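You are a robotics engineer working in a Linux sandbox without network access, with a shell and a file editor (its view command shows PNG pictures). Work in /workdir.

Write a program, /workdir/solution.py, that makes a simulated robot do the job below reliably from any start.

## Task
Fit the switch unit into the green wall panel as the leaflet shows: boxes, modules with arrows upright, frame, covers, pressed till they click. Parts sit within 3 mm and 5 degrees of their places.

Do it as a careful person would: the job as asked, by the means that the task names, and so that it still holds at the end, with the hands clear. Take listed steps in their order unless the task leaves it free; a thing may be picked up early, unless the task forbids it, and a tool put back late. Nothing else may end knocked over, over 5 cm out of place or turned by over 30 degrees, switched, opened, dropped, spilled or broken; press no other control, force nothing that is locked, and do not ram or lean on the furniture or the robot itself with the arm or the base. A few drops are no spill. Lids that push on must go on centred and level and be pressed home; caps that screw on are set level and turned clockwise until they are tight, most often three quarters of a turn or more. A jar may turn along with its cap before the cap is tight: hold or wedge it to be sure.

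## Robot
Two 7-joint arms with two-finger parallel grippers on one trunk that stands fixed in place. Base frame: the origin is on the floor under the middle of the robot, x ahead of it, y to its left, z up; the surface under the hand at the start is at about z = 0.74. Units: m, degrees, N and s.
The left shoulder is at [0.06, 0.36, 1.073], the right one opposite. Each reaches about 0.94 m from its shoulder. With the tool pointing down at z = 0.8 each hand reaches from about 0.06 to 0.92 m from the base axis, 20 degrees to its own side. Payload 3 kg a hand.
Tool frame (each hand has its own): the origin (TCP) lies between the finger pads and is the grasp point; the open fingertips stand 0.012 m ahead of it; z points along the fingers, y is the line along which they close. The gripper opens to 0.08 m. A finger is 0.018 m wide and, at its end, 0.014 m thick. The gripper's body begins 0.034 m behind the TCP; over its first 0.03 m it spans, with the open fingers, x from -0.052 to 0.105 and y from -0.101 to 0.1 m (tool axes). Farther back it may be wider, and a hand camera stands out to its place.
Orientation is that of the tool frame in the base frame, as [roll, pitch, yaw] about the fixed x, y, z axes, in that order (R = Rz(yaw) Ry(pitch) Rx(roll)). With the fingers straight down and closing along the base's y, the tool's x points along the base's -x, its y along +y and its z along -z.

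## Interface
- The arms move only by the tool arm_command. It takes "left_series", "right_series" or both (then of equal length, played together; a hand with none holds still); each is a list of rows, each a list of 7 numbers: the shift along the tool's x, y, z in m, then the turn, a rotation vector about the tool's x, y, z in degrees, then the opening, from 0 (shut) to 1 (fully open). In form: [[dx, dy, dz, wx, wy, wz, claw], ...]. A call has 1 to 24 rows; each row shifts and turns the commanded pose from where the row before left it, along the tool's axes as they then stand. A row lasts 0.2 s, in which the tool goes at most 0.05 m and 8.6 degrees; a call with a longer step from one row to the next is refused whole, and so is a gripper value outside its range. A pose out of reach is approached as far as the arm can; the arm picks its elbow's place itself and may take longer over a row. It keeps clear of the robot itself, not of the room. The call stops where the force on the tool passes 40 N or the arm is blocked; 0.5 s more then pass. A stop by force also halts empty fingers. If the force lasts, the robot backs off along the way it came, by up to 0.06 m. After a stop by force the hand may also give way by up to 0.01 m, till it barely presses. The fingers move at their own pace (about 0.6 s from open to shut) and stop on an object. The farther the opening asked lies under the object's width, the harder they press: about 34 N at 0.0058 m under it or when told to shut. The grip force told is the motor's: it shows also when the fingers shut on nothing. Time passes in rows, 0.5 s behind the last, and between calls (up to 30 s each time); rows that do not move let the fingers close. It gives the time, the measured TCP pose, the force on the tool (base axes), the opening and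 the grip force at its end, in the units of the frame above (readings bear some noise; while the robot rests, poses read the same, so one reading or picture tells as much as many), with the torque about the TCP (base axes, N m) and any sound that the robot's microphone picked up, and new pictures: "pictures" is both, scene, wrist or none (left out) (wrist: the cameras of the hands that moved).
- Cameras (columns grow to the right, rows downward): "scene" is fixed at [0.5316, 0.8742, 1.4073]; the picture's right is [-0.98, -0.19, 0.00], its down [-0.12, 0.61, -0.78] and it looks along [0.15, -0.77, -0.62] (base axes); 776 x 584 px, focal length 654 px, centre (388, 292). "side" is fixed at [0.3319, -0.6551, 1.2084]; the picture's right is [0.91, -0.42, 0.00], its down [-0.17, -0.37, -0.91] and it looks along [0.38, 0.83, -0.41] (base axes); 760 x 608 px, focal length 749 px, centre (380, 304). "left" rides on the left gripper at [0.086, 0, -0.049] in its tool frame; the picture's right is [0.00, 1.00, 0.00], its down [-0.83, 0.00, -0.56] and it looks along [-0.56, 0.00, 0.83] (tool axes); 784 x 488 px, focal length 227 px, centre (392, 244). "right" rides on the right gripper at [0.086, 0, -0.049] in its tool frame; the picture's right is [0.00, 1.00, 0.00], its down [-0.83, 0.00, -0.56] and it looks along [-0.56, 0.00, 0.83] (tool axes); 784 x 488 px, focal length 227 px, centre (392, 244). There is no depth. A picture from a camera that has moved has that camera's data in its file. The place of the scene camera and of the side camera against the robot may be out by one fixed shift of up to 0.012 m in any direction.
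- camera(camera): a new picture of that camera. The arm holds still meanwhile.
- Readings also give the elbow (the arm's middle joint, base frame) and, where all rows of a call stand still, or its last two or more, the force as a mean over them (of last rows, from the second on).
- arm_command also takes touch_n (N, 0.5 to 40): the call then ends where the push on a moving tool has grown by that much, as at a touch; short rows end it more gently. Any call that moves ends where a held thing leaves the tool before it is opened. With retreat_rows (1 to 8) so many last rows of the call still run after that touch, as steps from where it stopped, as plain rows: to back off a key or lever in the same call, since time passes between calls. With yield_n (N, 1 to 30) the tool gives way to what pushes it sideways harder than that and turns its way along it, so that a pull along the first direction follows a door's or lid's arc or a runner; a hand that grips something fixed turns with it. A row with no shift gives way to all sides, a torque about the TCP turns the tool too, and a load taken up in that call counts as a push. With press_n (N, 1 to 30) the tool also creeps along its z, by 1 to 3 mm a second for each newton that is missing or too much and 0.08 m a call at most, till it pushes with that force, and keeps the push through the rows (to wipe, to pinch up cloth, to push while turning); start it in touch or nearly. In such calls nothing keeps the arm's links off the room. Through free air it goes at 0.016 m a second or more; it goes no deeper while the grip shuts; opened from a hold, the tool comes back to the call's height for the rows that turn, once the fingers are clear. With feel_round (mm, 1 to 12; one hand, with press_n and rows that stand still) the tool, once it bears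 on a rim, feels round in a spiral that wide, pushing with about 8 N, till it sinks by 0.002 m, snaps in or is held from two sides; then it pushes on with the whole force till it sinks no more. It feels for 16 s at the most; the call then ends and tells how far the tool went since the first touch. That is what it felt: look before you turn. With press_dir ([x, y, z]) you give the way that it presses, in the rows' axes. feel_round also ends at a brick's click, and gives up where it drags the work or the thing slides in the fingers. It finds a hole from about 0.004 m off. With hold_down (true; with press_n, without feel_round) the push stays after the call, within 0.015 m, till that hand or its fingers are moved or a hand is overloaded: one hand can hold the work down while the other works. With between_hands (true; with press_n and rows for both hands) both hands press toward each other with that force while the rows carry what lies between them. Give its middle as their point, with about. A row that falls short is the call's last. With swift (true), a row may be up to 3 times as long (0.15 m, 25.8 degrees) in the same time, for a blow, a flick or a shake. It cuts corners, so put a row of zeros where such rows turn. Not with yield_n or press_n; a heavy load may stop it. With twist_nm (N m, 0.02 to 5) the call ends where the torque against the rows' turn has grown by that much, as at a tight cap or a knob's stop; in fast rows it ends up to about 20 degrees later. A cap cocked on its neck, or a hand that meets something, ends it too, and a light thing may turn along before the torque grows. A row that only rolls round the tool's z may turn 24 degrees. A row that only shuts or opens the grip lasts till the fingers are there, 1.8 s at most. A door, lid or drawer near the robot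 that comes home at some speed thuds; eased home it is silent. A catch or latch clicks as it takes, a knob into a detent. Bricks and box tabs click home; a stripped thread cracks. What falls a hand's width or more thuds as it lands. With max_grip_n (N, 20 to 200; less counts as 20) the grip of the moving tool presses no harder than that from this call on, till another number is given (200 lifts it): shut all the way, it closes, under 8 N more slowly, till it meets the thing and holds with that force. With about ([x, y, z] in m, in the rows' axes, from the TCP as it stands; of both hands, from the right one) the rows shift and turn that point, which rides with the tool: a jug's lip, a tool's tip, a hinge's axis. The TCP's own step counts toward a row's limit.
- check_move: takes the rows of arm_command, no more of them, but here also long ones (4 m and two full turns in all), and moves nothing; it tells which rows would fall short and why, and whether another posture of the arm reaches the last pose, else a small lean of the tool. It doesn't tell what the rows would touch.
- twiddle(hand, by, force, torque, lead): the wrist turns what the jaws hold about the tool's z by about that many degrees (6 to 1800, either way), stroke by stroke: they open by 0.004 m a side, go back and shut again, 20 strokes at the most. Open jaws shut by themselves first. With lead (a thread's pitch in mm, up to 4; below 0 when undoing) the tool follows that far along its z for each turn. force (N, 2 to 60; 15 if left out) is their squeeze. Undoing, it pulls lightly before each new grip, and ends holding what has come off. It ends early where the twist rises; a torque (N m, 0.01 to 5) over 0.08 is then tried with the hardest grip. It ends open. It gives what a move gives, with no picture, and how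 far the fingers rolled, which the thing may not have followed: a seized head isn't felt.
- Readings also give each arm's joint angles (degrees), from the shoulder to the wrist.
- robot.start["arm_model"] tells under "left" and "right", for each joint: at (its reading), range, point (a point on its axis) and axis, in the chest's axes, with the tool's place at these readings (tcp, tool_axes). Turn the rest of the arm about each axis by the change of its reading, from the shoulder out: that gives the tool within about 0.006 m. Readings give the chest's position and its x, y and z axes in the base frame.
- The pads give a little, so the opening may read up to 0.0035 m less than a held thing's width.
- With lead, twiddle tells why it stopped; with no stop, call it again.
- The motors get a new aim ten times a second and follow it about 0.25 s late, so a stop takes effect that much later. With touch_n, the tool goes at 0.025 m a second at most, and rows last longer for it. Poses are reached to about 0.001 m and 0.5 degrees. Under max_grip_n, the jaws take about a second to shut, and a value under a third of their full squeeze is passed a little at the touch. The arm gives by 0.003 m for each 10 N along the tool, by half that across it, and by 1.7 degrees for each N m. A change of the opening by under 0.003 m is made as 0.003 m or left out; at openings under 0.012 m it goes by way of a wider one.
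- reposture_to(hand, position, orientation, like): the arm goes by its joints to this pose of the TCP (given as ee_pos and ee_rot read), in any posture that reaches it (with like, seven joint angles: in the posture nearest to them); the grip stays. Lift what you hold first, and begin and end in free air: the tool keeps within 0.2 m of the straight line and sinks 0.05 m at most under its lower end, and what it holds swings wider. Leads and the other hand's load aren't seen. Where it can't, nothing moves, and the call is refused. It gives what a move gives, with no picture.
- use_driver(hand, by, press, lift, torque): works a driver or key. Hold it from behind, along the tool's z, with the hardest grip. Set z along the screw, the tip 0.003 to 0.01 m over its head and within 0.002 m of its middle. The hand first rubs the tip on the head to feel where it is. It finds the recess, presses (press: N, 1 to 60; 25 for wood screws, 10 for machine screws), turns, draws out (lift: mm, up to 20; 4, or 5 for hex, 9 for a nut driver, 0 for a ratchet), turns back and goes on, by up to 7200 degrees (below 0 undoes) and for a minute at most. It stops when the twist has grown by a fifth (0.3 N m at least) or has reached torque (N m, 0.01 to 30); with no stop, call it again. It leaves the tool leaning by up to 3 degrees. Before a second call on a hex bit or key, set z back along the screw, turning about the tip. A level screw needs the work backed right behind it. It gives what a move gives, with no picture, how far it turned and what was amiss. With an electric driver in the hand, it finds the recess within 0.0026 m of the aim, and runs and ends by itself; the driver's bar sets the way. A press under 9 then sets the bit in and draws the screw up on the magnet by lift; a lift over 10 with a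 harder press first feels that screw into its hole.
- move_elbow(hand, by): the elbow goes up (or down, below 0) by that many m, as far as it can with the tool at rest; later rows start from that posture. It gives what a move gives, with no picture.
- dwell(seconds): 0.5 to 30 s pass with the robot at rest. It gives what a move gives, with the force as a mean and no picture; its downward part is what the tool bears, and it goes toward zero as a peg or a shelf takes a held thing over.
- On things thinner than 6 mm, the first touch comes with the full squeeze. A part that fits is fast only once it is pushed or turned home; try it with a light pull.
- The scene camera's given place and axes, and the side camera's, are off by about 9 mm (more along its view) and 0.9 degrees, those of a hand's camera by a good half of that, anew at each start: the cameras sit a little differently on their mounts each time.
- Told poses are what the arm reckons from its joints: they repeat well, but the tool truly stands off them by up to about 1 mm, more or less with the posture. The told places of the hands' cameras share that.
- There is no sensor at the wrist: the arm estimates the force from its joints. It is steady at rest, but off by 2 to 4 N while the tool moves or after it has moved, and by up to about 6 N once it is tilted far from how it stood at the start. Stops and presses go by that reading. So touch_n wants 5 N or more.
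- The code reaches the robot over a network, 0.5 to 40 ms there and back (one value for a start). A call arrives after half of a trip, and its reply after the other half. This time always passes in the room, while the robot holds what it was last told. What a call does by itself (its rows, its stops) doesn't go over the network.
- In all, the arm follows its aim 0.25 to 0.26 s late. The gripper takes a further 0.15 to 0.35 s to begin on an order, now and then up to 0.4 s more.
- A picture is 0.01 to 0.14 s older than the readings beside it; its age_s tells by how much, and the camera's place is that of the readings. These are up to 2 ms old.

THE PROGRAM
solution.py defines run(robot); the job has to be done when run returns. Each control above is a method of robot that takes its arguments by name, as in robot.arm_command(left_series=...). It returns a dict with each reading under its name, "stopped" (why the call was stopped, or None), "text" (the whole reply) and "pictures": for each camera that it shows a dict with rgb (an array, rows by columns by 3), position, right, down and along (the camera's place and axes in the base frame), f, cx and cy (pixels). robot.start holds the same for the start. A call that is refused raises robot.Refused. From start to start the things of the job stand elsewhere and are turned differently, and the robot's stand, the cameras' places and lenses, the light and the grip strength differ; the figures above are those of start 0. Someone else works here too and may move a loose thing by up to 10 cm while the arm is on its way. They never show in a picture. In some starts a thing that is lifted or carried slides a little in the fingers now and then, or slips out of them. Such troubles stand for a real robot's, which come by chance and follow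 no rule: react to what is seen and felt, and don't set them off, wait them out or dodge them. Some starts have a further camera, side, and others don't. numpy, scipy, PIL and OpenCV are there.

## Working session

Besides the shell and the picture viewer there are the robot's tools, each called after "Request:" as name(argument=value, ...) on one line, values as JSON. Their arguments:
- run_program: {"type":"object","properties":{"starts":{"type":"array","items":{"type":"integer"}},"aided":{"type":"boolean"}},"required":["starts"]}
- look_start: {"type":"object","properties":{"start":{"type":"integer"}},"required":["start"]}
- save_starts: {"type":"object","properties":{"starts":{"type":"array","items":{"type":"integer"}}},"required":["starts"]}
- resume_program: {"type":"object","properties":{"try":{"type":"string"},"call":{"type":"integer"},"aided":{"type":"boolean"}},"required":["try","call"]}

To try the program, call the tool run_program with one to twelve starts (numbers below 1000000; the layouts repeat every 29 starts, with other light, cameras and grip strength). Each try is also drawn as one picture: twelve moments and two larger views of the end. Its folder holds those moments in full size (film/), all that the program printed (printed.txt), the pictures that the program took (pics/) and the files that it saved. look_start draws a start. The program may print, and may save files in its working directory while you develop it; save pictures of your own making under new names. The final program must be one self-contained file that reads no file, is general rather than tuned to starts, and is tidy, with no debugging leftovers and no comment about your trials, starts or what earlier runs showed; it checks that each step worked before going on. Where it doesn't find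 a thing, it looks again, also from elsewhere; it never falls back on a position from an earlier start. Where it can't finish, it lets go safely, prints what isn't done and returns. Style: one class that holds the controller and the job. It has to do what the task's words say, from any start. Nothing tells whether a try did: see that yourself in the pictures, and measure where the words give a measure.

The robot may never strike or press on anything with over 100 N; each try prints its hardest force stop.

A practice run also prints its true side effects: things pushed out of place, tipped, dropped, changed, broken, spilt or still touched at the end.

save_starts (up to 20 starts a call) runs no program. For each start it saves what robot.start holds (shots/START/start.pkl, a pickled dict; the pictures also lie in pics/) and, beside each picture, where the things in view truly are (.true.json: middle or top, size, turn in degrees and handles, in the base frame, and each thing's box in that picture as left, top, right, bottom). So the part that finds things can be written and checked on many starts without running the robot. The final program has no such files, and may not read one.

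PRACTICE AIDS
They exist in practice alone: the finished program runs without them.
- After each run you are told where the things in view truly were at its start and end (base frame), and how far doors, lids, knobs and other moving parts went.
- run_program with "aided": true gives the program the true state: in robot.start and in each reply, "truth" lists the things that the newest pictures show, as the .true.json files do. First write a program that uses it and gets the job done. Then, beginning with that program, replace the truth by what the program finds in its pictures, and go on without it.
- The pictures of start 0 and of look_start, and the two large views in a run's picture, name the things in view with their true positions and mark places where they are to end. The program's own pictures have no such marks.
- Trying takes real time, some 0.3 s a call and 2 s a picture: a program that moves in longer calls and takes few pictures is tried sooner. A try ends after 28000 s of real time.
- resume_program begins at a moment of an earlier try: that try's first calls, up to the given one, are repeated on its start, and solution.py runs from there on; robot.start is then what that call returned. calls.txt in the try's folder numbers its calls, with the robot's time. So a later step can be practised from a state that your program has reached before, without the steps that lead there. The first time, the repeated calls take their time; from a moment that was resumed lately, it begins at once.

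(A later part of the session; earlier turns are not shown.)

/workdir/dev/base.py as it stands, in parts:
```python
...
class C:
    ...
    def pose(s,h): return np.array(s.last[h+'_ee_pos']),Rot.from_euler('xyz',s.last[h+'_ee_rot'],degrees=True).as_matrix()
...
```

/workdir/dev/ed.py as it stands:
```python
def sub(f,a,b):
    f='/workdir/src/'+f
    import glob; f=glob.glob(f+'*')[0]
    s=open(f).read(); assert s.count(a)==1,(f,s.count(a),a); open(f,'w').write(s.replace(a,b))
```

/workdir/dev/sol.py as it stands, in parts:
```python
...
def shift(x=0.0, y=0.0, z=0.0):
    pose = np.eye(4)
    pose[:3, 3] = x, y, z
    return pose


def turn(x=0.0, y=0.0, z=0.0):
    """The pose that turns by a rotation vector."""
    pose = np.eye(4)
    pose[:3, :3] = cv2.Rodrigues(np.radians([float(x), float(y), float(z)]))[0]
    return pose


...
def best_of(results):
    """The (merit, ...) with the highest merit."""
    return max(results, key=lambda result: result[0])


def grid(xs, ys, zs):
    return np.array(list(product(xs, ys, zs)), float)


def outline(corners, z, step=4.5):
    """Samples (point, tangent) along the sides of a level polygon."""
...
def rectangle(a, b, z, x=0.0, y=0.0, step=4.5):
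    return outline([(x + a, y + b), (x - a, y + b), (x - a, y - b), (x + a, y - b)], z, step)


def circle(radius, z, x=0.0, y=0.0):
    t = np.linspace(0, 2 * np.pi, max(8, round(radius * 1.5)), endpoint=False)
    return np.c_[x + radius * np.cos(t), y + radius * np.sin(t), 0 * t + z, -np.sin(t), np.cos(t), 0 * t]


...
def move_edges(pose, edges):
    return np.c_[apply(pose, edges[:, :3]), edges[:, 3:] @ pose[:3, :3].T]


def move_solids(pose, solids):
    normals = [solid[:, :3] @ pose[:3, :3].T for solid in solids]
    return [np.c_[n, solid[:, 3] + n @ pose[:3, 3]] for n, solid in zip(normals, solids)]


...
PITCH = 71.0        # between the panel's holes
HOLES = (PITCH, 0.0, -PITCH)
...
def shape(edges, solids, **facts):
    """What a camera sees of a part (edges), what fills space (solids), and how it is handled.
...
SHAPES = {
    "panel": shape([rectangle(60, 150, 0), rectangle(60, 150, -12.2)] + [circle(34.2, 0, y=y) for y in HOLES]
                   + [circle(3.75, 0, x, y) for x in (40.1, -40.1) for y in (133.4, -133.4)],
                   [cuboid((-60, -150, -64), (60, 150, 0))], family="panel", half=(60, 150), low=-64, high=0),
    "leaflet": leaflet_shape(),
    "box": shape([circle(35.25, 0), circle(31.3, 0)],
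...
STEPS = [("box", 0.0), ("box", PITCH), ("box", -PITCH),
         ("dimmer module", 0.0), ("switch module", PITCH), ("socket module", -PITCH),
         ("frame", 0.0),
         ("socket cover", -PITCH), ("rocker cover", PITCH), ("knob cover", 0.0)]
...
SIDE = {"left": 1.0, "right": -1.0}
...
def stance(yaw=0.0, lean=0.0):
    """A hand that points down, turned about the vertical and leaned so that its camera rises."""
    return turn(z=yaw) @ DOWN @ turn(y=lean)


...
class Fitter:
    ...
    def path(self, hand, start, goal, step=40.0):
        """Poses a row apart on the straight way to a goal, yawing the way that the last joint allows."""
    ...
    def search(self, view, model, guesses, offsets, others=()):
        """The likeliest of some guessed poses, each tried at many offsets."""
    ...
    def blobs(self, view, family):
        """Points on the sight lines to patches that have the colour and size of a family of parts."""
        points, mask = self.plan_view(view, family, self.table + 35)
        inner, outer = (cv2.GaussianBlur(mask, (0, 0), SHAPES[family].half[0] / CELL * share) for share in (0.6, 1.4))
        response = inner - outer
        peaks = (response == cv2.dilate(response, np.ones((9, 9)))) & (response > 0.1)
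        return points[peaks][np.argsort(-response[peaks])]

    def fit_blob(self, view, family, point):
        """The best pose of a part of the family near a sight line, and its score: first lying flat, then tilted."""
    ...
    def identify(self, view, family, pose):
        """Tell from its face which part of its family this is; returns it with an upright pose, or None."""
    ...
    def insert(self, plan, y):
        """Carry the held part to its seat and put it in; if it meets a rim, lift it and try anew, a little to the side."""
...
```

```bash
cd /workdir && cat src/4_survey.py src/5_plan.py
```

```text
    def solids_of(self, part):
        return move_solids(part.pose, SHAPES[part.name].solids)

    def fixed_solids(self):
        """The panel with what is fitted to it, and the leaflet."""
        return [solid for part in [self.panel, self.leaflet, *self.fitted] if part for solid in self.solids_of(part)]

    def spot_panel(self, view, doubt=24):
        """The panel's pose from its green face, with its lettering toward -x; None if it is not in view.

        doubt: how far its height may seem to be off.
        """
        model, top = SHAPES["panel"], self.table + STAND
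        points, green = self.plan_view(view, "panel", top)
        mask = cv2.morphologyEx((green > 0.5).astype(np.uint8), cv2.MORPH_OPEN, np.ones((2, 2)))
        count, labels = cv2.connectedComponents(cv2.morphologyEx(mask, cv2.MORPH_CLOSE, np.ones((5, 5))))
        best, others = (0.45, None), [solid for part in self.fitted for solid in self.solids_of(part)]
        for label in range(1, count):
            if np.sum(labels == label) < 600:
                continue
            middle, size, yaw = cv2.minAreaRect(points[labels == label][:, :2].astype(np.float32))
            yaw = wrap(2 * (yaw + 90 * (size[0] > size[1]))) / 2
            sight = self.eye(view)[:3, 3] - (*middle, top)
            guesses = [shift(*(*middle, top) + sight * z / sight[2]) @ turn(z=yaw + spin)
                       for z, spin in product(range(-doubt, doubt + 1, 6), (-3, 0, 3))]
            pose = self.search(view, model, guesses, grid(range(-6, 7, 3), range(-48, 49, 4), [0]), others)
            pose = self.fit([view], model, pose, (10, 10, 0.3 + 0.4 * doubt, 2, 2, 5), others=others)
            best = best_of([best, (self.match(view, model, pose, others), pose)])
        if best[1] is None:
            return None
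        strips = [apply(best[1], grid([x - 3, x, x + 3], range(-95, 96, 2), [0])) for x in (-48, 48)]
        ink = [np.mean(self.tones(view, strip)[2] < np.median(self.tones(view, strip)[2]) - 0.2) for strip in strips]
        return best[1] @ turn(z=180 * (ink[1] > ink[0] + 0.2))

    def gaze(self, hand, target, yaw, lean, distance):
        """Take a picture of a point from a stance, nearer to the shoulder if need be; None if there is no such pose."""
        pose = stance(yaw, lean)
        pose[:3, 3] = target - apply(pose @ CAMERA, np.array([[0, 0, distance]]))[0]
        inward = (self.shoulder(hand) - pose[:3, 3]) * (1, 1, 0)
        for way in range(0, 130, 20):
            nearer = shift(*way * inward / norm(inward)) @ pose
            if self.slack(hand, nearer) > 5 and self.free(hand, [nearer], 15):
                self.use(hand)
                with suppress(Trouble):
                    self.travel(hand, nearer, look=True)
                    return self.view
        return None

    def find_panel(self, hand):
        """Find the panel from where the hand is, else from above the table."""
        pose = self.spot_panel(self.look(hand))
        for x, y in product((620, 480, 740), (0, 250, -250)):
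            if pose is None and self.gaze(hand, np.array([x, y, self.table]), 0, 10, 380):
                pose = self.spot_panel(self.view)
        if pose is None:
            raise Trouble("the panel was not found")
        self.panel = Record(name="panel", pose=pose)

    def calibrate(self, hand):
        """Find how a hand's camera sits on its mount from several views of the panel."""
        side, model = SIDE[hand], SHAPES["panel"]
        stances = [(0, -12, 330), (0, 22, 250), (40 * side, 12, 185), (-55 * side, 15, 185), (-120 * side, 10, 185)]
        for _ in range(3):
            self.find_panel(hand)
            middle, self.mount[hand] = self.panel.pose[:3, 3], CAMERA
            views = [view for how in stances if (view := self.gaze(hand, middle, *how))]
            seen = [(view, pose) for view in views if (pose := self.spot_panel(view)) is not None]
            if len(seen) < 4:
                continue
            self.mount[hand], pose = self.hand_eye(hand, seen)
            pose = self.fit(views, model, pose, (30, 30, 30, 0.02, 0.02, 30), (6, 5, 4, 3, 2, 2, 1.5, 1.5), calibrate=True)
            if sorted(self.match(view, model, pose) for view in views)[-4] > 0.7:
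                self.panel.pose, self.table = level(pose), pose[2, 3] - STAND
                return views
        raise Trouble(f"the {hand} camera could not be calibrated")

    def hand_eye(self, hand, seen):
        """A first mount and panel pose: the shift of the camera that makes all sightings of the panel agree."""
        rows = np.vstack([np.c_[-self.eye(view)[:3, :3], np.eye(3)] for view, _ in seen])
        solved = np.linalg.lstsq(np.r_[rows, 0.05 * np.eye(3, 6)], np.r_[np.ravel([pose[:3, 3] for _, pose in seen]), 0, 0, 0], rcond=None)[0]
        return self.mount[hand] @ shift(*solved[:3]), shift(*solved[3:]) @ turn(z=heading(seen[-1][1]))

    def find_leaflet(self, views):
        """Find the leaflet behind the panel, so that the hands can keep off it."""
        model, others, upright = SHAPES["leaflet"], self.solids_of(self.panel), (20, 20, 0.5, 0.1, 0.1, 10)
        middle = shift(*self.panel.pose[:2, 3], self.table)
        for near in range(240, 440, 40):
            guesses = [shift(near + x, y) @ middle @ turn(z=yaw) for x, y, yaw in product((0, 20), (-130, 0, 130), range(-20, 21, 5))]
            pose = self.search(views[0], model, guesses, grid([-7, 0, 7], range(-65, 66, 10), [0]), others)
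            pose = self.fit(views[:1], model, pose, upright, (7, 5, 4), others)
            pose = self.fit(views, model, pose, upright, (7, 5, 4, 3, 2, 2), others)
            score = self.score(views[0], model, pose, others)
            if score > (self.leaflet.score if self.leaflet else 0.3):
                self.leaflet = Record(name="leaflet", pose=pose, score=score)

    def shows(self, view, part, distance=400, slant=58):
        """Whether a picture should show a part well enough to judge it."""
        sight, model = self.eye(view)[:3, 3] - part.pose[:3, 3], SHAPES[part.name]
        rim = apply(part.pose, rectangle(*model.half, model.high, step=20)[:, :3])
        near = norm(sight) < distance and angle(sight, part.pose[:3, 2]) < slant
        return near and self.seen(view, rim, self.fixed_solids()).mean() > 0.7

    def wanted(self):
        """How many parts of each name still lie about."""
        return Counter(name for name, _ in STEPS) - Counter(part.name for part in [*self.fitted, self.held] if part)

    def note(self, found):
        """Add findings to the list of loose parts: the best at each place, and no more of a kind than the kit has."""
        found, wanted, self.loose = sorted(found + self.loose, key=lambda part: -part.score), self.wanted(), []
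        for part in found:
            middle = part.pose[None, :3, 3]
            rivals = [other for other in self.loose if (abs(apply(inv(other.pose), middle)[0]) < np.r_[SHAPES[other.name].half, 20] + 8).all()]
            if wanted[part.name] and not rivals:
                wanted[part.name] -= 1
                self.loose.append(part)

    def review(self, views, families=()):
        """Check the known parts against new pictures, and search those for these families and for parts that have gone."""
        def judge(part):
            showing, model = [view for view in views if self.shows(view, part)], SHAPES[part.name]
            pose = self.fit(showing, model, part.pose, (5, 5, 5, 5, 5, 5)) if showing else part.pose
            scores = [self.score(view, model, pose) for view in showing] or [0.8 * part.score]
            return pose, (max(scores) + np.mean(scores)) / 2

        families = set(families)
        for part in self.loose:
            if part.score and any(self.shows(view, part) for view in views) and judge(part)[1] < 0.35:
                part.score = 0.0
                families.add(SHAPES[part.name].family)
        found = [part for view in views for part in self.detect(view, sorted(families))]
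        for part in found:
            part.pose, part.score = judge(part)
        self.note(found)

    def survey(self, hand, families, x=0.0, y=250.0):
        """Look at a stretch of the table beside the panel from both sides."""
        places = apply(self.panel.pose, np.array([[x + 15, y * SIDE[hand], -55], [x + 140, y * SIDE[hand], -55]]))
        self.grip(hand, 80)
        views = [self.gaze(hand, places[0], 0, 15, 260), self.gaze(hand, places[1], 180, 24, 225)]
        self.review([view for view in views if view], families)

    def locate(self, name):
        """The loose parts of a name, looked for in ever more places till there is one."""
        family = SHAPES[name].family
        tours = [(hand, x, y) for x, y in ((0, 250), (0, 0), (-130, 150), (0, 380), (30, 170))
                 for hand in sorted(HANDS, key=self.parked.get)]
        for hand, x, y in [*tours, (None, 0, 0)]:
            known = [part for part in self.loose if part.name == name and part.score > 0.42]
            if known:
                return known
            if hand:
                self.survey(hand, [family], x, y)
        raise Trouble(f"no {name} was found")

    # ------------------------------------------------------------ planning

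    def obstacles(self, but=None):
        loose = [solid for part in self.loose if part is not but for solid in self.solids_of(part)]
        return self.fixed_solids() + loose

    def free(self, hand, poses, margin):
        """Whether the hand, with what it holds, keeps a margin from everything at these poses."""
        points = [BODY, fingers(self.opening(hand))]
        if self.held:
            model = SHAPES[self.held.name]
            xs, ys = (np.linspace(-half, half, int(half / 12) + 2) for half in model.half)
            points.append(apply(inv(self.held.grasp), grid(xs, ys, [model.low, 0])))
        points = apply(np.array(poses), np.vstack(points))
        return clearance(points, self.obstacles()) > margin and points[..., 2].min() > self.table + 20 + margin

    def travel(self, hand, goal, look=False):
        """Go to a pose: up as far as the way needs, across and down."""
        start = self.aim[hand]
        for height, back in sorted(product(range(0, 330, 20), (0, 40, 90)), key=lambda way: way[0] + 2 * way[1]):
            floor = min(start[2, 3], goal[2, 3]) + height
            ends = [shift(z=max(floor - pose[2, 3], 0)) @ pose for pose in (start, goal)]
            corners = [ends[0], *(shift(-back) @ end for end in ends if back), ends[1]]
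            poses = [pose for a, b in zip(corners, corners[1:]) for pose in [a, *self.path(hand, a, b, 12)]]
            if self.free(hand, poses, 9) and min(self.slack(hand, pose) for pose in poses[1:]) > -3:
                return self.move(hand, *corners, goal, look=look)
        raise Trouble(f"the {hand} hand has no free way")

    def park(self, hand):
        if not self.parked[hand]:
            self.travel(hand, shift(PARK[0], PARK[1] * SIDE[hand], PARK[2]) @ DOWN)
            self.parked[hand] = True

    def use(self, hand):
        """Make room for a hand to work."""
        self.park(OTHER[hand])
        self.hand, self.parked[hand] = hand, False

    def room(self, pose, opening, solids):
        """The gap around the fingers at a pose, or around the hand's body less its margin, whichever is smaller."""
        body = apply(pose, BODY)
        return min(clearance(apply(pose, fingers(opening)), solids), clearance(body, solids) - 5, body[:, 2].min() - self.table - 25)

    @staticmethod
    def grasps(model):
        """The ways to hold a part: a key, the lean, and the tool's pose in the part's frame."""
        spins = {"box": model.turns, "frame": (0, 180)}.get(model.family, (0, 90, 180, 270))
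        for spin, y, lean in product(spins, (-PITCH / 2, PITCH / 2) if model.family == "frame" else (0,), range(-30, 36, 5)):
            grasp = shift(y=y) @ stance(spin, lean)
            yield (spin, y), lean, shift(z=model.tip - (grasp @ lowest_edge(lean))[2, 3]) @ grasp

    @staticmethod
    def tip_height(grasp):
        return apply(grasp, grid([-9, 9], [0], [FINGERTIP]))[:, 2].min()

    def drop(self, model, grasp):
        """How far over its seat a part is when the fingers that hold it can go no lower."""
        return max(0.0, model.landing - model.seat - self.tip_height(grasp))

    def laying(self, model, spot, grasp):
        """The tool's pose that lays a part on the table; a strong lean is eased to keep the hand's body off it."""
        pose = spot @ grasp
        lean = np.degrees(np.arcsin(pose[2, 0]))
        pose = pose @ turn(y=np.clip(lean, -12, 25) - lean)
        foot = apply(pose @ inv(grasp), rectangle(*model.half, model.low, step=30)[:, :3])
        return shift(z=self.table - foot[:, 2].min()) @ pose

    def plans(self, part, seats, aside=False):
        """The ways to pick a part up and bring it to one of the seats (or spots aside), easiest first.

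        A tilted part may be taken a little askew, since the closing jaws turn it square.
        """
        model, options = SHAPES[part.name], []
        skews = (0, 7, -7) if angle(part.pose[:3, 2], UP) > 8 else (0,)
        for hand, (key, lean, grasp), skew in product(HANDS, self.grasps(model), skews):
            take = shift(z=0.2 * abs(skew)) @ grasp @ turn(x=skew)
            hover = shift(z=model.high - model.tip + 22) @ take
            pick = part.pose @ take
            slack = min(self.slack(hand, pose) for pose in (pick, part.pose @ hover, shift(z=70) @ pick))
            for number, seat in enumerate(seats if slack > 2 else []):
                place = self.laying(model, seat, grasp) if aside else seat @ shift(z=self.drop(model, grasp) + 2) @ grasp
                spare = min(slack, self.slack(hand, place), self.slack(hand, shift(z=40) @ place))
                cost = abs(lean) + 4 * abs(skew) + 0.3 * angle(-pick[:3, 2], UP) + 0.6 * max(0, 25 - spare)
                cost += 0.02 * abs(self.roll(hand, pick) - self.roll(hand, place)) + 2 * self.parked[hand]
                cost += 14 * self.tried[part.name, hand, key] + (30 if aside else 5 * max(0, abs(lean) - model.lean))
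                if spare > 2:
                    options.append(Record(cost=cost, part=part, hand=hand, key=key, grasp=grasp, take=take, hover=hover,
                                          seat=number, place=place, spot=seat if aside else None))
        solids, plans = self.obstacles(but=part), []
        for plan in sorted(options, key=lambda option: option.cost):
            if plans and plan.cost > plans[0].cost:
                break
            gap = self.approach(plan, solids)
            if gap > 0.5 and self.room(plan.place, model.gapes[1], solids) > 0.5:
                plan.cost += 2.5 * max(0, 9 - gap)
                plans = sorted(plans + [plan], key=lambda option: option.cost)
        return plans

    def approach(self, plan, solids):
        """Choose how wide the fingers come down on a part; returns the gap that this leaves to other things."""
        poses = [plan.part.pose @ shift(z=z) @ plan.take for z in (0, 15, 30)]
        rooms = {gape: min(self.room(pose, gape, solids) for pose in poses) for gape in SHAPES[plan.part.name].gapes}
        plan.gape = max(rooms, key=lambda gape: min(rooms[gape], 4))
        return rooms[plan.gape]

    def frame(self):
        return next((part for part in self.fitted if part.name == "frame"), None)

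    def seats(self, name, y):
        """The poses in which a part is home at a place along the panel; the covers go by the frame."""
        base = self.frame().pose @ shift(z=-SHAPES["frame"].seat) if self.frame() else self.panel.pose
        return [base @ shift(0, y, SHAPES[name].seat) @ turn(z=spin) for spin in SHAPES[name].turns]

    def spots(self, name, but=None):
        """Poses on the free table in front of the panel where a part can be laid down."""
        model, solids = SHAPES[name], self.obstacles(but)
        for y, x in product((0, -110, 110, -220, 220), (-190, -240)):
            pose = shift(x, y, self.table - model.low - self.panel.pose[2, 3]) @ self.panel.pose
            if clearance(pose[None, :3, 3], solids) > max(model.half) + 45:
                yield from (pose @ turn(z=spin) for spin in range(0, 360, 45))
```

```bash
cd /workdir && cat src/6_job.py src/7_run.py; cat dev/exp1.py dev/exp2.py dev/solution_wrapper.py dev/ed.py dev/build.py
```

```text
    # ------------------------------------------------------------ measuring at the panel

    def unit(self):
        """The panel and what is fitted to it as one model, with the edges that show from above."""
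        parts = [(np.eye(4), SHAPES["panel"])] + [(inv(self.panel.pose) @ part.pose, SHAPES[part.name]) for part in self.fitted]
        solids = [solid for pose, model in parts for solid in move_solids(pose, model.solids)]
        edges = np.vstack([move_edges(pose, model.edges) for pose, model in parts])
        return Record(edges=edges[~hidden(edges[:, :3], 1e5 * UP, solids)], solids=solids)

    def track_panel(self, view, others=()):
        """Measure the panel anew, for it stands loose; the fitted parts go with it, the frame with some play."""
        unit, spread = self.unit(), (5, 5, 1, 0.2, 0.2, 3)
        match, pose = self.lock_on(view, unit, level(self.panel.pose), spread, others)
        if match < 0.4 and (guess := self.spot_panel(view, 0)) is not None:
            match, pose = best_of([(match, pose), self.lock_on(view, unit, level(guess), spread, others)])
        if match < 0.35 or abs(pose[2, 3] - self.panel.pose[2, 3]) > 4:
            raise Trouble("the panel is not where it was")
        for part in self.fitted:
            part.pose = pose @ inv(self.panel.pose) @ part.pose
        self.panel.pose = pose
        if frame := self.frame():
            others = [*others, *(solid for part in self.fitted if part is not frame for solid in self.solids_of(part))]
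            frame.pose = self.fit([view], SHAPES["frame"], frame.pose, (0.5, 0.5, 0.01, 0.01, 0.01, 0.3), REACHES[0], others)

    def track_held(self, view):
        """Measure how the held part sits in the fingers, where it may have slid."""
        part, model = self.held, SHAPES[self.held.name]
        if not self.holding():
            raise Trouble(f"the {part.name} has slipped out of the fingers")
        best = (0.0, None)
        for x, z, pitch in sorted(product((0, 5, -5), (0, 5, 10, -5), (0, 10, -10)), key=norm):
            guess = view.tool @ shift(x, 0, z) @ turn(y=pitch) @ inv(part.grasp)
            best = best_of([best, self.lock_on(view, model, guess, (3, 3, 3, 1, 1, 1))])
            if best[0] > 0.68:
                break
        if best[0] < 0.4:
            raise Trouble(f"the {part.name} sits oddly in the fingers")
        part.pose, part.grasp = best[1], inv(best[1]) @ view.tool

    def holding(self):
        return bool(self.held) and abs(self.opening(self.hand) + 1 - SHAPES[self.held.name].width) < 4

    def in_seat(self, view, name, y):
        """The part as a picture shows it in its seat, perhaps still proud; None if it is not there or lies askew."""
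        model = SHAPES[name]
        self.track_panel(view, move_solids(self.seats(name, y)[0], model.solids))
        others = self.fixed_solids()
        seat, best = self.seats(name, y)[0], (0.45, None)
        for z in (0, 1.5, 4, 8, 14):
            pose = self.fit([view], model, seat @ shift(z=z), (2, 2, 2, 2, 2, 2), others=others)
            best = best_of([best, (self.match(view, model, pose, others) - 0.005 * z, pose)])
        part = Record(name=name, pose=best[1], score=best[0])
        if part.pose is None or self.fill(view, model, part.pose[None], others)[0][0] < 0.65 or not self.genuine(view, part):
            return None
        part.offset = untwist(inv(seat) @ part.pose)
        if norm(part.offset[:2]) < 3 and part.offset[2] < model.proud and norm(part.offset[3:5]) < 7 and abs(part.offset[5]) < 4:
            return part
        self.note([part])
        return None

    # ------------------------------------------------------------ handling parts

    def choose(self, name, y, detour):
        """The easiest plan for one of the loose parts of a name; with a detour it may lead to a free spot first."""
        parts, seats = self.locate(name), self.seats(name, y)
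        plans = [plan for part in parts for plan in self.plans(part, seats)]
        if detour and all(plan.cost > 50 for plan in plans):
            spots = list(islice((spot for spot in self.spots(name) if self.plans(Record(name=name, pose=spot), seats)), 24))
            plans += [plan for part in parts for plan in self.plans(part, spots, aside=True)]
        if not plans:
            parts[0].score = 0.0
            raise Trouble(f"there is no way to take the {name}")
        return min(plans, key=lambda plan: plan.cost)

    def confirm(self, part):
        """Measure a part from close by; returns whether it lies about as it was known."""
        view, model, known = self.view, SHAPES[part.name], part.pose
        _, pose = best_of(self.lock_on(view, model, shift(z=z) @ known, (8, 8, 4, 5, 5, 8)) for z in (0, -4, 4))
        seen = self.identify(view, model.family, pose)
        if seen and seen.score > 0.5:
            part.name, part.pose, part.score = seen.name, seen.pose, seen.score + 0.2
            turned = min(model.turns, key=lambda spin: norm(untwist(inv(known) @ seen.pose @ turn(z=spin))[3:]))
            change = untwist(inv(known) @ seen.pose @ turn(z=turned))
            if SHAPES[seen.name] is model and norm(change[:3]) < 12 and norm(change[3:]) < 10:
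                part.pose = seen.pose @ turn(z=turned)
                self.review([view])
                return True
            self.note([])
        else:
            part.score = 0.0
            self.review([view], [model.family])
        return False

    def fetch(self, name, y, detour):
        """Pick a part up; returns the plan that it was taken by."""
        for _ in range(5):
            plan = self.choose(name, y, detour)
            hand, part = plan.hand, plan.part
            self.use(hand)
            self.grip(hand, plan.gape)
            self.travel(hand, part.pose @ plan.hover, look=True)
            if self.confirm(part) and self.approach(plan, self.obstacles(but=part)) > 0:
                break
        else:
            raise Trouble(f"the {name} was not where it seemed to be")
        self.tried[name, hand, plan.key] += 1
        self.grip(hand, plan.gape)
        self.move(hand, self.toward(hand, part.pose @ shift(z=-16) @ plan.hover), step=8)
        if self.feel(hand, part.pose @ plan.take) > 3.5:
            raise Trouble(f"the fingers met something beside the {name}")
        self.grip(hand, 0)
        self.held = Record(name=name, grasp=plan.grasp)
        self.loose = [other for other in self.loose if other is not part]
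        if not self.holding():
            raise Trouble(f"the fingers missed the {name}")
        self.tried[name, hand, plan.key] -= 1
        self.rise(hand, 20)
        return plan

    def align(self, y, number, offset):
        """Bring the held part exactly to an offset from its seat, by pictures that show both."""
        hand, part = self.hand, self.held
        for _ in range(4):
            self.track_held(self.view)
            self.track_panel(self.view, self.solids_of(part))
            seat = self.seats(part.name, y)[number]
            miss, goal = untwist(inv(seat @ offset) @ part.pose), seat @ offset @ part.grasp
            body = apply(seat @ shift(z=self.drop(SHAPES[part.name], part.grasp)) @ part.grasp, BODY)
            if self.slack(hand, goal) < -2 or norm(miss[:2]) > 25 or clearance(body, self.obstacles()) < 2:
                raise Trouble(f"the {part.name} can't be brought to its seat as it is held")
            if norm(miss[:2]) < 1.8 and abs(miss[2]) < 3 and norm(miss[3:]) < 1.3:
                return self.settle(hand, goal)
            self.move(hand, self.toward(hand, goal), step=4, look=True)
        raise Trouble(f"the {part.name} does not keep still in the fingers")

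    def lower(self, y, number, nudge):
        """Lower the held part into its seat as far as the fingers allow; returns by how much it was held up."""
        hand, part, model = self.hand, self.held, SHAPES[self.held.name]

        def miss(height):
            return self.feel(hand, self.seats(part.name, y)[number] @ shift(*nudge, height) @ part.grasp)

        self.align(y, number, shift(*nudge, model.stops[0]))
        for height in model.stops[1:]:
            if miss(height) > 2.5:
                return np.inf
            self.look(hand)
            self.align(y, number, shift(*nudge, height))
        drop = self.drop(model, part.grasp)
        return miss(drop + 0.7) if drop else miss(-1.0) - 1.0

    def insert(self, plan, y):
        """Carry the held part to its seat and put it in; if it meets a rim, lift it and try anew, a little to the side."""
        hand, part, model = self.hand, self.held, SHAPES[self.held.name]
        self.travel(hand, self.seats(part.name, y)[plan.seat] @ shift(z=model.entry + 16) @ part.grasp, look=True)
        miss = self.lower(y, plan.seat, (0, 0))
        for nudge in ((0, 0), (0.6, 0), (-0.6, 0), (0, 0.6), (0, -0.6), (0, 0)):
            if miss > 2.7 and self.clicks <= 0:
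                self.move(hand, self.seats(part.name, y)[plan.seat] @ shift(z=model.stops[0] + 2) @ part.grasp, step=8, look=True)
                miss = self.lower(y, plan.seat, nudge)
        if miss > 5 and self.clicks <= 0:
            raise Trouble(f"the {part.name} does not go into its seat")

    def release(self, hand):
        """Let go and take a picture from above."""
        model, self.held = SHAPES[self.held.name], None
        self.grip(hand, model.gapes[1])
        self.rise(hand, 45, look=True)

    def lay_down(self, spot):
        hand, part = self.hand, self.held
        pose = self.laying(SHAPES[part.name], spot, part.grasp)
        self.travel(hand, shift(z=45) @ pose)
        self.feel(hand, shift(z=-2) @ pose)
        self.release(hand)
        self.note([Record(name=part.name, pose=spot, score=0.6)])

    def press(self, part, limit, y=0.0):
        """Press on a part with the fingertips: astride a box's or a frame's opening, else on its middle."""
        hand, model = self.hand, SHAPES[part.name]
        opening, top = {"box": (58, 0), "frame": (0, 0), "module": (0, 12)}.get(model.family, (0, model.high))
        yaw = 90 * round(wrap(heading(self.aim[hand]) - heading(part.pose)) / 90)
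        for spin, lean in sorted(product((0, 90, -90, 180), range(-30, 36, 5)), key=lambda way: abs(way[0]) / 12 + abs(way[1])):
            pose = stance(heading(part.pose) + yaw + spin, lean)
            pose[:3, 3] = apply(part.pose, np.array([[0, y, top]]))[0] - (pose @ lowest_edge(lean))[:3, 3]
            if self.slack(hand, pose) > 8 and self.room(shift(z=4) @ pose, opening, self.obstacles()) > 0:
                break
        else:
            raise Trouble(f"the {part.name} is out of reach")
        self.grip(hand, opening)
        self.move(hand, shift(z=25) @ pose, shift(z=6) @ pose, step=15)
        self.feel(hand, shift(z=-12 - max(part.offset[2], 0)) @ pose)
        self.push(hand, limit)
        self.rise(hand, 45, look=True)

    # ------------------------------------------------------------ the job

    def bring(self, name, y):
        """Put a part into its seat; a module is pressed home from the hold."""
        plan = self.fetch(name, y, True)
        if plan.spot is not None:
            self.lay_down(plan.spot)
            plan = self.fetch(name, y, False)
        self.clicks = 0
        self.insert(plan, y)
        if SHAPES[name].family == "module":
            self.push(self.hand, PRESS)
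            self.rise(self.hand, 0)
        self.release(self.hand)

    def finish(self, name, y):
        """Press the part in the newest picture till it clicks; the frame has no catch and only has to lie flat."""
        for attempt in range(4):
            part = self.in_seat(self.view, name, y)
            if part is None:
                raise Trouble(f"the {name} is not in its seat")
            flat = part.offset[2] < 1.2 and norm(part.offset[3:5]) < 1.0
            if (flat if name == "frame" else self.clicks > 0 and part.offset[2] < 2.5) or attempt == 3:
                break
            if name == "frame":
                self.press(part, 12, PITCH / 2 * np.sign(part.offset[3]))
            else:
                self.clicks = 0
                self.press(part, PRESS + attempt)
        if attempt == 3 and not (self.clicks > 0 and flat):
            if part.offset[2] > 2.5:
                raise Trouble(f"the {name} stands proud")
            print(f"Not confirmed: the {name} is in its seat, but it did not click or lie flat.")
        part.pose = self.seats(name, y)[0] @ shift(*part.offset[:2]) @ turn(z=part.offset[5])
        self.fitted.append(part)
        self.note([])

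    def recover(self):
        """Get the hand free after a trouble: lay down what it holds, or else let go, and rise."""
        hand = self.hand
        if self.holding():
            with suppress(Trouble):
                self.rise(hand, 30)
            spots = [spot for spot in self.spots(self.held.name) if self.slack(hand, spot @ self.held.grasp) > 10]
            if spots:
                with suppress(Trouble):
                    return self.lay_down(min(spots[:8], key=lambda spot: abs(self.roll(hand, spot @ self.held.grasp) + 45)))
            self.feel(hand, shift(z=self.table - self.tool(hand)[2, 3]) @ self.tool(hand))
        self.held = None
        self.grip(hand, min(80, max(self.opening(hand) + 8, self.claw[hand])))
        self.rise(hand, 50)

    def fit_part(self, name, y):
        for attempt in range(7):
            try:
                if attempt:
                    self.recover()
                    self.grip(self.hand, 80)
                    self.gaze(self.hand, self.seats(name, y)[0][:3, 3], 0, 15, 190)
                    seated = self.in_seat(self.view, name, y)
                    known = sum(part.name == name and part.score > 0.42 for part in self.loose) + bool(seated)
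                    self.review([self.view], [SHAPES[name].family] * bool(known < self.wanted()[name]))
                if not (attempt and seated):
                    self.bring(name, y)
                return self.finish(name, y)
            except Trouble as trouble:
                print(f"Trying again: {trouble}.")
        raise Trouble(f"the {name} could not be fitted")

    def secure(self):
        """If something was heard to come loose, press on each cover till nothing under it clicks any more."""
        for _ in range(3):
            covers, self.popped = self.fitted[-3:] * self.popped, False
            for cover in covers:
                for _ in range(3):
                    self.clicks = 0
                    self.track_panel(self.view)
                    self.press(cover, PRESS)
                    if self.clicks <= 0:
                        break

    def work(self):
        try:
            for hand in HANDS[::-1]:
                self.find_leaflet(self.calibrate(hand))
                self.survey(hand, ["box", "module", "cover", "frame"])
            for name, y in STEPS:
                self.fit_part(name, y)
            self.secure()
        except (Trouble, self.robot.Refused) as trouble:
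            left = ", ".join(name for name, _ in STEPS[len(self.fitted):])
            print(f"Stopped: {trouble}. Not fitted: {left}.")
            self.recover()
        self.park(self.hand)


def run(robot):
    Fitter(robot).work()
import pickle, numpy as np
from sol import *
np.set_printoptions(precision=1,suppress=True,linewidth=200)
def resume(robot,run,call):
    L=pickle.load(open(f'/workdir/runs/{run}/log.pkl','rb')); e=[e for e in L if e['call']==call][0]
    st=dict(robot.start); 
    F=Fitter(robot)
    for k,v in pickle.loads(e['state']).items(): setattr(F,k,v)
    F.hand=e['hand']; F.parked[OTHER[F.hand]]=True; F.table=F.panel.pose[2,3]-STAND
    F.claw[F.hand]=0 if F.held else F.opening(F.hand)
    return F
def run(robot,src='015_start6',call=267,y=0.0,number=1):
    F=resume(robot,src,call); hand=F.hand; part=F.held; model=SHAPES[part.name]; F.look(hand)
    out=open('exp.txt','w',buffering=1); rng=np.random.default_rng(1)
    def base(): 
        s=F.seats(part.name,y)[number]; m=F.panel.pose@shift(0,y,model.seat)
        s[:3,3]=(s[:3,3]+m[:3,3])/2; return s
    for trial in range(30):
        method=('plain','dither','round')[trial%3]; r=(0,0,0,.7,.7,.7,1.3,1.3,1.3,2)[trial//3]
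        if trial%3==0: a=rng.uniform(0,6.28)
        off=shift(r*np.cos(a),r*np.sin(a))
        F.track_held(F.view); F.track_panel(F.view,F.solids_of(part))
        F.move(hand,F.toward(hand,base()@shift(z=10)@part.grasp),step=4,look=True)
        F.track_held(F.view); F.track_panel(F.view,F.solids_of(part))
        F.settle(hand,off@base()@shift(z=9)@part.grasp); t0=F.reply['time']
        goal=off@base()@shift(z=F.drop(model,part.grasp)+.7)@part.grasp; note=''
        if method=='dither':
            g=F.toward(hand,goal); h=F.aim[hand][2,3]-g[2,3]
            poses=[shift(0.9*np.cos(t*.9),0.9*np.sin(t*.9),h-1.5-(h-1.5)*t/20)@g for t in range(21)]+[g]
            F.send(hand,poses,touch_n=7); miss=F.tool(hand)[2,3]-goal[2,3]
        else:
            miss=F.feel(hand,goal)
            if method=='round' and miss>2.5:
                note='first %.1f '%miss; d=(F.tool(hand)[:3,:3].T@-UP).tolist()
                F.send(hand,[F.aim[hand]]*2,press_n=8,feel_round=3,press_dir=d); F.aim[hand]=F.tool(hand)
                miss=F.tool(hand)[2,3]-goal[2,3]; note+=repr(F.reply['text'][:200])+str(F.reply['stopped'])
        print(method,r,'miss %.1f'%miss,(F.tool(hand)-goal)[:2,3],'F',F.force(hand),'t %.1f'%(F.reply['time']-t0),'grasp',inv(part.grasp)[:3,3],'panel',F.panel.pose[:2,3],'frame',(inv(F.panel.pose)@F.frame().pose)[:2,3],F.clicks,note,file=out)
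        F.rise(hand,12,look=True)
import pickle, numpy as np
from sol import *
from exp1 import resume
from wrap import Spy
MEET=(440,0,960)
def facing(hand,yaw,tilt,back):
    return shift(MEET[0],MEET[1]+SIDE[hand]*back,MEET[2])@turn(x=-SIDE[hand]*tilt)@stance(SIDE[hand]*yaw)
def run(robot):
    spy=Spy(robot); F=resume(spy,'018_start2111',CALL); spy.fitter=F; out=open('exp.txt','w',buffering=1)
    def P(*a): print(spy.n,*a,file=out)
    def rep(h): P(h,'joints',F.reply[h+'_joint angles'],'elbow',F.reply[h+'_elbow'],'miss',untwist(inv(F.aim[h])@F.tool(h)).round(1),F.force(h))
    try:
      for name,y,yaw in (('box',0,0),('dimmer module',0,0),('frame',0,-90),('knob cover',0,0),('socket cover',-71,0)):
        plan=F.fetch(name,y,False); a=F.hand; b=OTHER[a]; P(name,a)
        F.travel(a,facing(a,-90,0,130))
        F.move(a,*[facing(a,-90,t,130*(1-t/90)) for t in (30,60,90)],look=True); rep(a); F.track_held(F.view); held=F.held; F.held=None
        F.grip(b,80); F.move(b,facing(b,yaw,0,260)); F.move(b,*[facing(b,yaw,t,260-170*t/90) for t in (30,60,90)],look=True); rep(b)
        pickle.dump(held,open(f'held_{spy.n}.pkl','wb'))
        F.move(b,facing(b,yaw,90,-SHAPES[name].low+25),step=10,look=True); rep(b)
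        F.move(b,*[facing(b,yaw,t,260-170*t/90) for t in (90,60,30,0)]); F.parked[b]=False; F.park(b); F.held=held
        F.move(a,*[facing(a,-90,t,130*(1-t/90)) for t in (60,30,0)]); rep(a)
        F.lay_down(plan.part.pose@shift(z=0)) if 0 else None
        F.travel(a,shift(z=40)@plan.part.pose@held.grasp); F.feel(a,shift(z=-1)@plan.part.pose@held.grasp); F.release(a); F.note([plan.part])
    except Trouble as t: P('TROUBLE',t); rep('left'); rep('right')
    spy.save()
CALL=22
import sys; sys.path.insert(0,'/workdir/dev')
from tracer import run
def sub(f,a,b):
    f='/workdir/src/'+f
    import glob; f=glob.glob(f+'*')[0]
    s=open(f).read(); assert s.count(a)==1,(f,s.count(a),a); open(f,'w').write(s.replace(a,b))
import glob,sys
src=''.join(open(f).read() for f in sorted(glob.glob('/workdir/src/[0-9]*.py')))
open('/workdir/dev/sol.py','w').write(src)
```

```bash
cd /workdir && rm -rf src_bak3 && cp -r src src_bak3 && cat > /tmp/e1.py <<'EOF'
import sys; sys.path.insert(0,'/workdir/dev')
from ed import sub
sub('1','''    lean: how far the hand may lean with a firm hold.
    """
    xs, ys = (np.linspace(-half - 8, half + 8, min(int(half / 3.5) + 4, 36)) for half in facts["half"])
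    return Record(edges=np.vstack(edges), solids=solids, field=grid(xs, ys, [0]), **facts)
''','''    lean: how far the hand may lean with a firm hold;  holds: the turns and the places along y at which it is taken;
    period: the turn after which its outline repeats.
    """
    xs, ys = (np.linspace(-half - 8, half + 8, min(int(half / 3.5) + 4, 36)) for half in facts["half"])
    facts = {"holds": list(product((0, 90, 180, 270), [0])), "period": 90, **facts}
    return Record(edges=np.vstack(edges), solids=solids, field=grid(xs, ys, [0]), **facts)
''')
sub('1','''def cuboid(low, high):''','''def octagon(half, z):
    t = np.radians(np.arange(22.5, 360, 45))
    return outline(half / np.cos(t[0]) * np.c_[np.cos(t), np.sin(t)], z)


def cuboid(low, high):''')
sub('1','''                 width=14.2, tip=-6.0, gapes=(26, 24), landing=15, turns=(0, 180), entry=12, stops=(16,), proud=9, lean=30)
''','''                 width=14.2, tip=-6.0, gapes=(26, 24), landing=15, turns=(0, 180), entry=12, stops=(16,), proud=9, lean=30,
                 holds=list(product((0, 180), (-PITCH / 2, PITCH / 2))), period=180)
''')
sub('1','''                 turns=tuple(range(0, 360, 30)), entry=46, stops=(50,), proud=20, lean=30),
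''','''                 turns=tuple(range(0, 360, 30)), entry=46, stops=(50,), proud=20, lean=30,
                 holds=list(product(range(0, 360, 30), [0])), period=10),
''')
sub('1','''# The leaflet's steps:''','''
def tipped_shape(family, own, edges, **facts):
    """A part that lies on its face or its side, as a shape with z up; own is the part's frame in it."""
    model = SHAPES[family]
    facts = {"half": model.half, "holds": model.holds, "period": model.period, "turns": model.turns, "lean": 10, **facts}
    return shape([move_edges(own, np.vstack(edges))], move_solids(own, model.solids),
                 family=family, own=own, seat=0, landing=-np.inf, **facts)


def fallen_shape(family, own, edges, **facts):
    return tipped_shape(family, own, edges, low=-34, high=35, tip=-8.0, gapes=(80, 80),
                        holds=[(0, 0), (180, 0)], period=360, turns=(0,), lean=40, **facts)


BOX_ALL_ROUND = [SHAPES["box"].edges, circle(31, -47)]
MODULE_ALL_ROUND = [SHAPES["module"].edges, rectangle(35.2, 35.2, -1.5, step=9), octagon(22.5, -28)]
TIPPED = {
    "upturned box": tipped_shape("box", shift(z=-47) @ turn(y=180), BOX_ALL_ROUND,
                                 low=-47, high=0, width=64.0, tip=-20.0, gapes=(80, 80)),
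    "upturned module": tipped_shape("module", shift(z=-1.5) @ turn(y=180), MODULE_ALL_ROUND,
                                    low=-13.5, high=26.5, width=50.0, tip=10.0, gapes=(72, 64)),
    "upturned frame": tipped_shape("frame", shift(z=-9) @ turn(y=180),
                                   [rectangle(40.1, 111.1, -9), rectangle(40.1, 111.1, 0, step=9)]
                                   + [rectangle(22.1, 22.1, -9, y=y) for y in HOLES],
                                   low=-9, high=0, width=26.8, tip=-6.0, gapes=(40, 36)),
    "upturned cover": tipped_shape("cover", shift(z=-12) @ turn(y=180),
                                   [rectangle(27.5, 27.5, z) for z in (0, -12)] + [rectangle(22.5, 22.5, -12)],
                                   low=-20, high=0, width=55.0, tip=-7.0, gapes=(70, 62)),
    "fallen box": fallen_shape("box", shift(x=13) @ turn(y=90), BOX_ALL_ROUND, width=66.0),
    "fallen module": fallen_shape("module", turn(y=75), MODULE_ALL_ROUND, width=70.4),
}
SHAPES.update(TIPPED)

# The leaflet's steps:''')
sub('1','''PARK = (390.0, 430.0, 1100.0)
''','''PARK = (390.0, 430.0, 1100.0)
MEETING = (440.0, 0.0, 950.0)     # where one hand passes a part to the other
''')
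sub('1','''def lowest_edge(lean):''','''def swing(hand, yaw, start, end):
    """Poses by which a hand that points down comes to point at the other, from one distance off their meeting to another."""
    return [shift(*MEETING) @ shift(y=SIDE[hand] * (start + (end - start) * tilt / 90))
            @ turn(x=-SIDE[hand] * tilt) @ stance(SIDE[hand] * yaw) for tilt in (0, 30, 60, 90)]


def lowest_edge(lean):''')
sub('5','''        spins = {"box": model.turns, "frame": (0, 180)}.get(model.family, (0, 90, 180, 270))
        for spin, y, lean in product(spins, (-PITCH / 2, PITCH / 2) if model.family == "frame" else (0,), range(-30, 36, 5)):
''','''        for (spin, y), lean in product(model.holds, range(-30, 36, 5)):
''')
sub('2','''        self.loose, self.fitted = [], []
''','''        self.loose, self.fitted = [], []
        self.upset = set()                                        # families of which a part may have tipped over
''')
# vision
sub('3','''    def fit_blob(self, view, family, point):
        """The best pose of a part of the family near a sight line, and its score: first lying flat, then tilted."""
        models = [SHAPES[name] for name in SHAPES if name.endswith(" cover")] if family == "cover" else [SHAPES[family]]
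        spins = {"box": [0], "frame": range(0, 180, 10)}.get(family, range(0, 90, 10))
''','''    def fit_blob(self, view, kind, point):
        """The best pose of a kind of part near a sight line, and its score: first lying flat, then tilted."""
        models = [SHAPES[name] for name, _ in STEPS[-3:]] if kind == "cover" else [SHAPES[kind]]
        family, spins = SHAPES[kind].family, range(0, SHAPES[kind].period, 10)
''')
sub('3','''        tilts = [] if family == "frame" else [''','''        tilts = [] if family == "frame" or kind in TIPPED else [''')
sub('3','''            rough = self.search(view, SHAPES[family], guesses, offsets)''','''            rough = self.search(view, SHAPES[kind], guesses, offsets)''')
sub('3','''    def identify(self, view, family, pose):
        """Tell from its face which part of its family this is; returns it with an upright pose, or None."""''','''    def identify(self, view, kind, pose):
        """Tell from its face which part of its family this is; returns it with its arrow along x, or None."""''')
sub('3','''        quarters, choices = range(0, 360, 90), [(family, 0, 0.0)]
''','''        family = kind if kind.startswith("fallen") else SHAPES[kind].family
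        quarters, choices = range(0, 360, 90), [(family, 0, 0.0)]
''')
sub('3','''        parts = []
        for name, spin, bonus in choices:''','''        if family in self.upset:
            choices.append(("upturned " + family, 0, -0.05))
        parts = []
        for name, spin, bonus in choices:''')
sub('3','''                score, pose = self.fit_blob(view, family, point)
                part = self.identify(view, family, pose) if score > 0.3 else None
                if part and part.score > 0.4 and -12 < part.pose[2, 3] + SHAPES[family].low - self.table < 130:
''','''                score, pose, kind = best_of((*self.fit_blob(view, kind, point), kind) for kind in kinds)
                part = self.identify(view, kind, pose) if score > 0.3 else None
                if part and part.score > 0.4 and -12 < part.pose[2, 3] + SHAPES[part.name].low - self.table < 130:
''')
sub('3','''            points = self.blobs(view, family)
''','''            kinds = [family] + [kind for kind in TIPPED if family in self.upset and family in kind]
            points = self.blobs(view, family)
''')
# survey
sub('4','''        """How many parts of each name still lie about."""
        return Counter(name for name, _ in STEPS) - Counter(part.name for part in [*self.fitted, self.held] if part)
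''','''        """How many parts of each name may still lie about."""
        names = Counter(name for name, _ in STEPS) - Counter(part.name for part in [*self.fitted, self.held] if part)
        return names + Counter(kind for kind in TIPPED if any(TIPPED[kind].family in name for name in names))
''')
sub('4','''        """The loose parts of a name, looked for in ever more places till there is one."""
        family = SHAPES[name].family
''','''        """The loose parts of a name, else a tipped one that may be it, looked for in ever more places."""
        family = SHAPES[name].family
''')
sub('4','''            known = [part for part in self.loose if part.name == name and part.score > 0.42]
            if known:
                return known
''','''            known = [part for part in self.loose if part.name == name and part.score > 0.42]
            tipped = [part for part in self.loose if part.name in TIPPED and family in part.name and part.score > 0.5]
            if known or tipped:
                return known or tipped[:1]
''')
EOF
python3 /tmp/e1.py && python3 dev/build.py && cd dev && python3 -c "import sol; print(sol.SHAPES.keys())" && cat wrap.py tracer.py off.py | head -150
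```

```text
dict_keys(['panel', 'leaflet', 'box', 'module', 'switch module', 'dimmer module', 'socket module', 'frame', 'cover', 'rocker cover', 'knob cover', 'socket cover', 'upturned box', 'upturned module', 'upturned frame', 'upturned cover', 'fallen box', 'fallen module'])
"""dev only: logs every call of a program"""
import pickle, numpy as np, traceback, time
class Spy:
    def __init__(s,robot):
        s.robot=robot; s.start=robot.start; s.Refused=robot.Refused; s.log=[]; s.n=0; s.tag=''; s.fitter=None; s.last=robot.start; s.truth=robot.start.get('truth')
    def __getattr__(s,name):
        f=getattr(s.robot,name)
        def call(*a,**k):
            r=f(*a,**k); s.n+=1; s.last=r
            if r.get('pictures') and r.get('truth'): s.truth=r['truth']
            for h,p in (r.get('pictures') or {}).items():
                F=s.fitter
                s.log.append(dict(tag=s.tag,call=s.n,hand=h,pic=p,truth=r.get('truth'),read={k:v for k,v in r.items() if k not in('pictures','truth')},
                    state=pickle.dumps(dict(mount=F.mount,panel=F.panel,leaflet=F.leaflet,held=strip(F.held),fitted=[strip(p) for p in F.fitted],loose=[strip(p) for p in F.loose]))))
            if r.get('stopped') or 'heard' in r['text']: print('      call',s.n,'t',r.get('time'),'|',(r.get('stopped') or '')[:110],[l for l in r['text'].split('\n') if 'heard' in l])
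            return r
        return call
    def save(s): pickle.dump(s.log,open('log.pkl','wb'))
def strip(p):
    return None if p is None else type(p)(**{k:v for k,v in vars(p).items() if k!='views'})
"""dev only: prints what the fitter does"""
import numpy as np, functools, time
from sol import *
from wrap import Spy
np.set_printoptions(precision=2,suppress=True,linewidth=200)
def short(a): return ' '.join('%.2f'%x for x in a)
def instrument(F,spy,verbose=True):
    def hook(name,after):
        f=getattr(F,name)
        def g(*a,**k):
            old=spy.tag; spy.tag=name if name in('calibrate','survey','fetch','insert','release','press','lay_down') else old
            try: r=f(*a,**k)
            finally: spy.tag=old
            after(r,*a); return r
        setattr(F,name,g)
    P=lambda *a: print('[%d %.0fs]'%(spy.n,F.reply['time']),*a)
    hook('calibrate',lambda r,h:P('cal',h,short(untwist(inv(CAMERA)@F.mount[h])),'| panel',short(untwist(F.panel.pose)),len(r)))
    hook('find_leaflet',lambda r,v:P('leaflet',F.leaflet and (short(untwist(F.leaflet.pose)),round(F.leaflet.score,2))))
    hook('survey',lambda r,*a:P('survey',a,[f'{p.name} {p.score:.2f} {p.pose[0,3]:.0f},{p.pose[1,3]:.0f},{p.pose[2,3]:.0f} y{heading(p.pose):.0f} t{angle(p.pose[:3,2],UP):.0f}' for p in F.loose]))
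    hook('choose',lambda r,n,y,d:P('PLAN',n,y,r.hand,r.key,'lean %.0f cost %.0f'%(angle(-r.grasp[:3,2],UP),r.cost),'gape',r.gape,'spot' if r.spot is not None else ''))
    hook('confirm',lambda r,p:P(' confirm',r,p.name,'%.2f'%p.score,short(p.pose[:3,3]),'yaw %.1f tilt %.1f'%(heading(p.pose),angle(p.pose[:3,2],UP))))
    hook('fetch',lambda r,*a:P(' fetched op',F.opening(F.hand)))
    def held(r,v):
        F._m=F.match(v,SHAPES[F.held.name],F.held.pose)
    hook('track_held',held)
    def tp(r,v,o=()):
        if F.held:
            d=untwist(inv(F.panel.pose)@F.held.pose); P('   held m%.2f'%F._m,'in tool',short(untwist(inv(F.held.grasp))[:3]),'| on panel',short(d),'| panel m%.2f'%F.match(v,F.unit(),F.panel.pose,o),short(untwist(F.panel.pose)))
    hook('track_panel',tp)
    hook('feel',lambda r,h,g:P('   feel miss %.1f'%r,short(F.tool(h)[:3,3]-g[:3,3]),'F',F.force(h)))
    hook('push',lambda r,h,l:P('   push',F.clicks,'F',F.force(h),'z %.1f'%F.tool(h)[2,3]))
    hook('in_seat',lambda r,v,n,y:P('  seat',n,r and (short(r.offset),round(F.match(v,SHAPES[n],r.pose,F.fixed_solids()),2))))
    for n in ('insert','release','press','lay_down'): hook(n,lambda r,*a:None)
def run(robot):
    import io,contextlib,sys
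    spy=Spy(robot); F=Fitter(spy); spy.fitter=F; instrument(F,spy)
    out=open('trace.txt','w',buffering=1)
    try:
        with contextlib.redirect_stdout(out): F.work()
    finally:
        spy.save()
        for l in open('trace.txt'):
            if not l.startswith(('[','  ')): print(l,end='')
import sys,pickle,json,time; sys.path.insert(0,'/workdir/dev')
import build
import numpy as np, cv2
from sol import *
np.set_printoptions(precision=2,suppress=True,linewidth=170)
NAMES={'grey triple frame':'frame','orange cavity box':'box','black switch module':'switch module','blue dimmer module':'dimmer module','red socket module':'socket module','green wall panel':'panel'}
def fitter(start):
    return Fitter(Record(start=start))
def view_of(F,e):
    F.reply=e['read']; return F.keep_view(e['hand'],e['pic'])
def truths(T):
    out=[]
    for t in T or []:
        n=NAMES.get(t['name'],t['name'])
        out.append(Record(name=n,c=1000*np.array(t['centre']),yaw=wrap(t.get('yaw',0)+90),tilt=t.get('tilt',0),z=1000*np.array(t.get('foot_top_z',[0,0]))))
    return out
def middle(p):
    m=SHAPES[p.name]; return apply(p.pose,np.array([[0,0,(m.low+m.high)/2]]))[0]
def draw(F,view,parts,scale=2,crop=None):
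    im=(np.exp(view.image)-40).clip(0,255).astype(np.uint8)[...,::-1]
    im=cv2.resize(im,None,fx=scale,fy=scale,interpolation=cv2.INTER_CUBIC)
    for p in parts:
        e=F.visible_edges(view,SHAPES[p.name],p.pose,[s for q in parts if q is not p for s in F.solids_of(q)])
        if len(e):
            for u in F.project(view,apply(p.pose,e[:,:3]))[0]:
                cv2.circle(im,tuple(np.round(((u+.5)*scale-.5)*8).astype(int).tolist()),8,(255,0,255),-1,cv2.LINE_AA,3)
    if crop: im=im[crop[1]*scale:crop[3]*scale,crop[0]*scale:crop[2]*scale]
    return im
def load(run):
    import glob
    return pickle.load(open(glob.glob(f'/workdir/runs/{run}*/log.pkl')[0] if not run[-1].isdigit() else f'/workdir/runs/{run}/log.pkl','rb'))
def restore(F,e):
    st=pickle.loads(e['state'])
    for k,v in st.items(): setattr(F,k,v)
    return view_of(F,e)
def draw_status(F,view,model,pose,others=(),scale=1.25):
    im=(np.exp(view.image)-40).clip(0,255).astype(np.uint8)[...,::-1]
    im=cv2.resize(im,None,fx=scale,fy=scale,interpolation=cv2.INTER_CUBIC)
    e=F.visible_edges(view,model,pose,others)
    _,way,w=F.trace(view,e,pose,2)
    for u,a,b in zip(F.project(view,apply(pose,e[:,:3]))[0],way,w):
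        c=(0,0,255) if b<0.5 else (0,255,0) if abs(a)<0.7 else (255,0,0)
        cv2.circle(im,tuple(np.round(((u+.5)*scale-.5)*8).astype(int).tolist()),12,c,-1,cv2.LINE_AA,3)
    return im
def start_of(run): return pickle.load(open('/workdir/shots/0/start.pkl','rb'))
```

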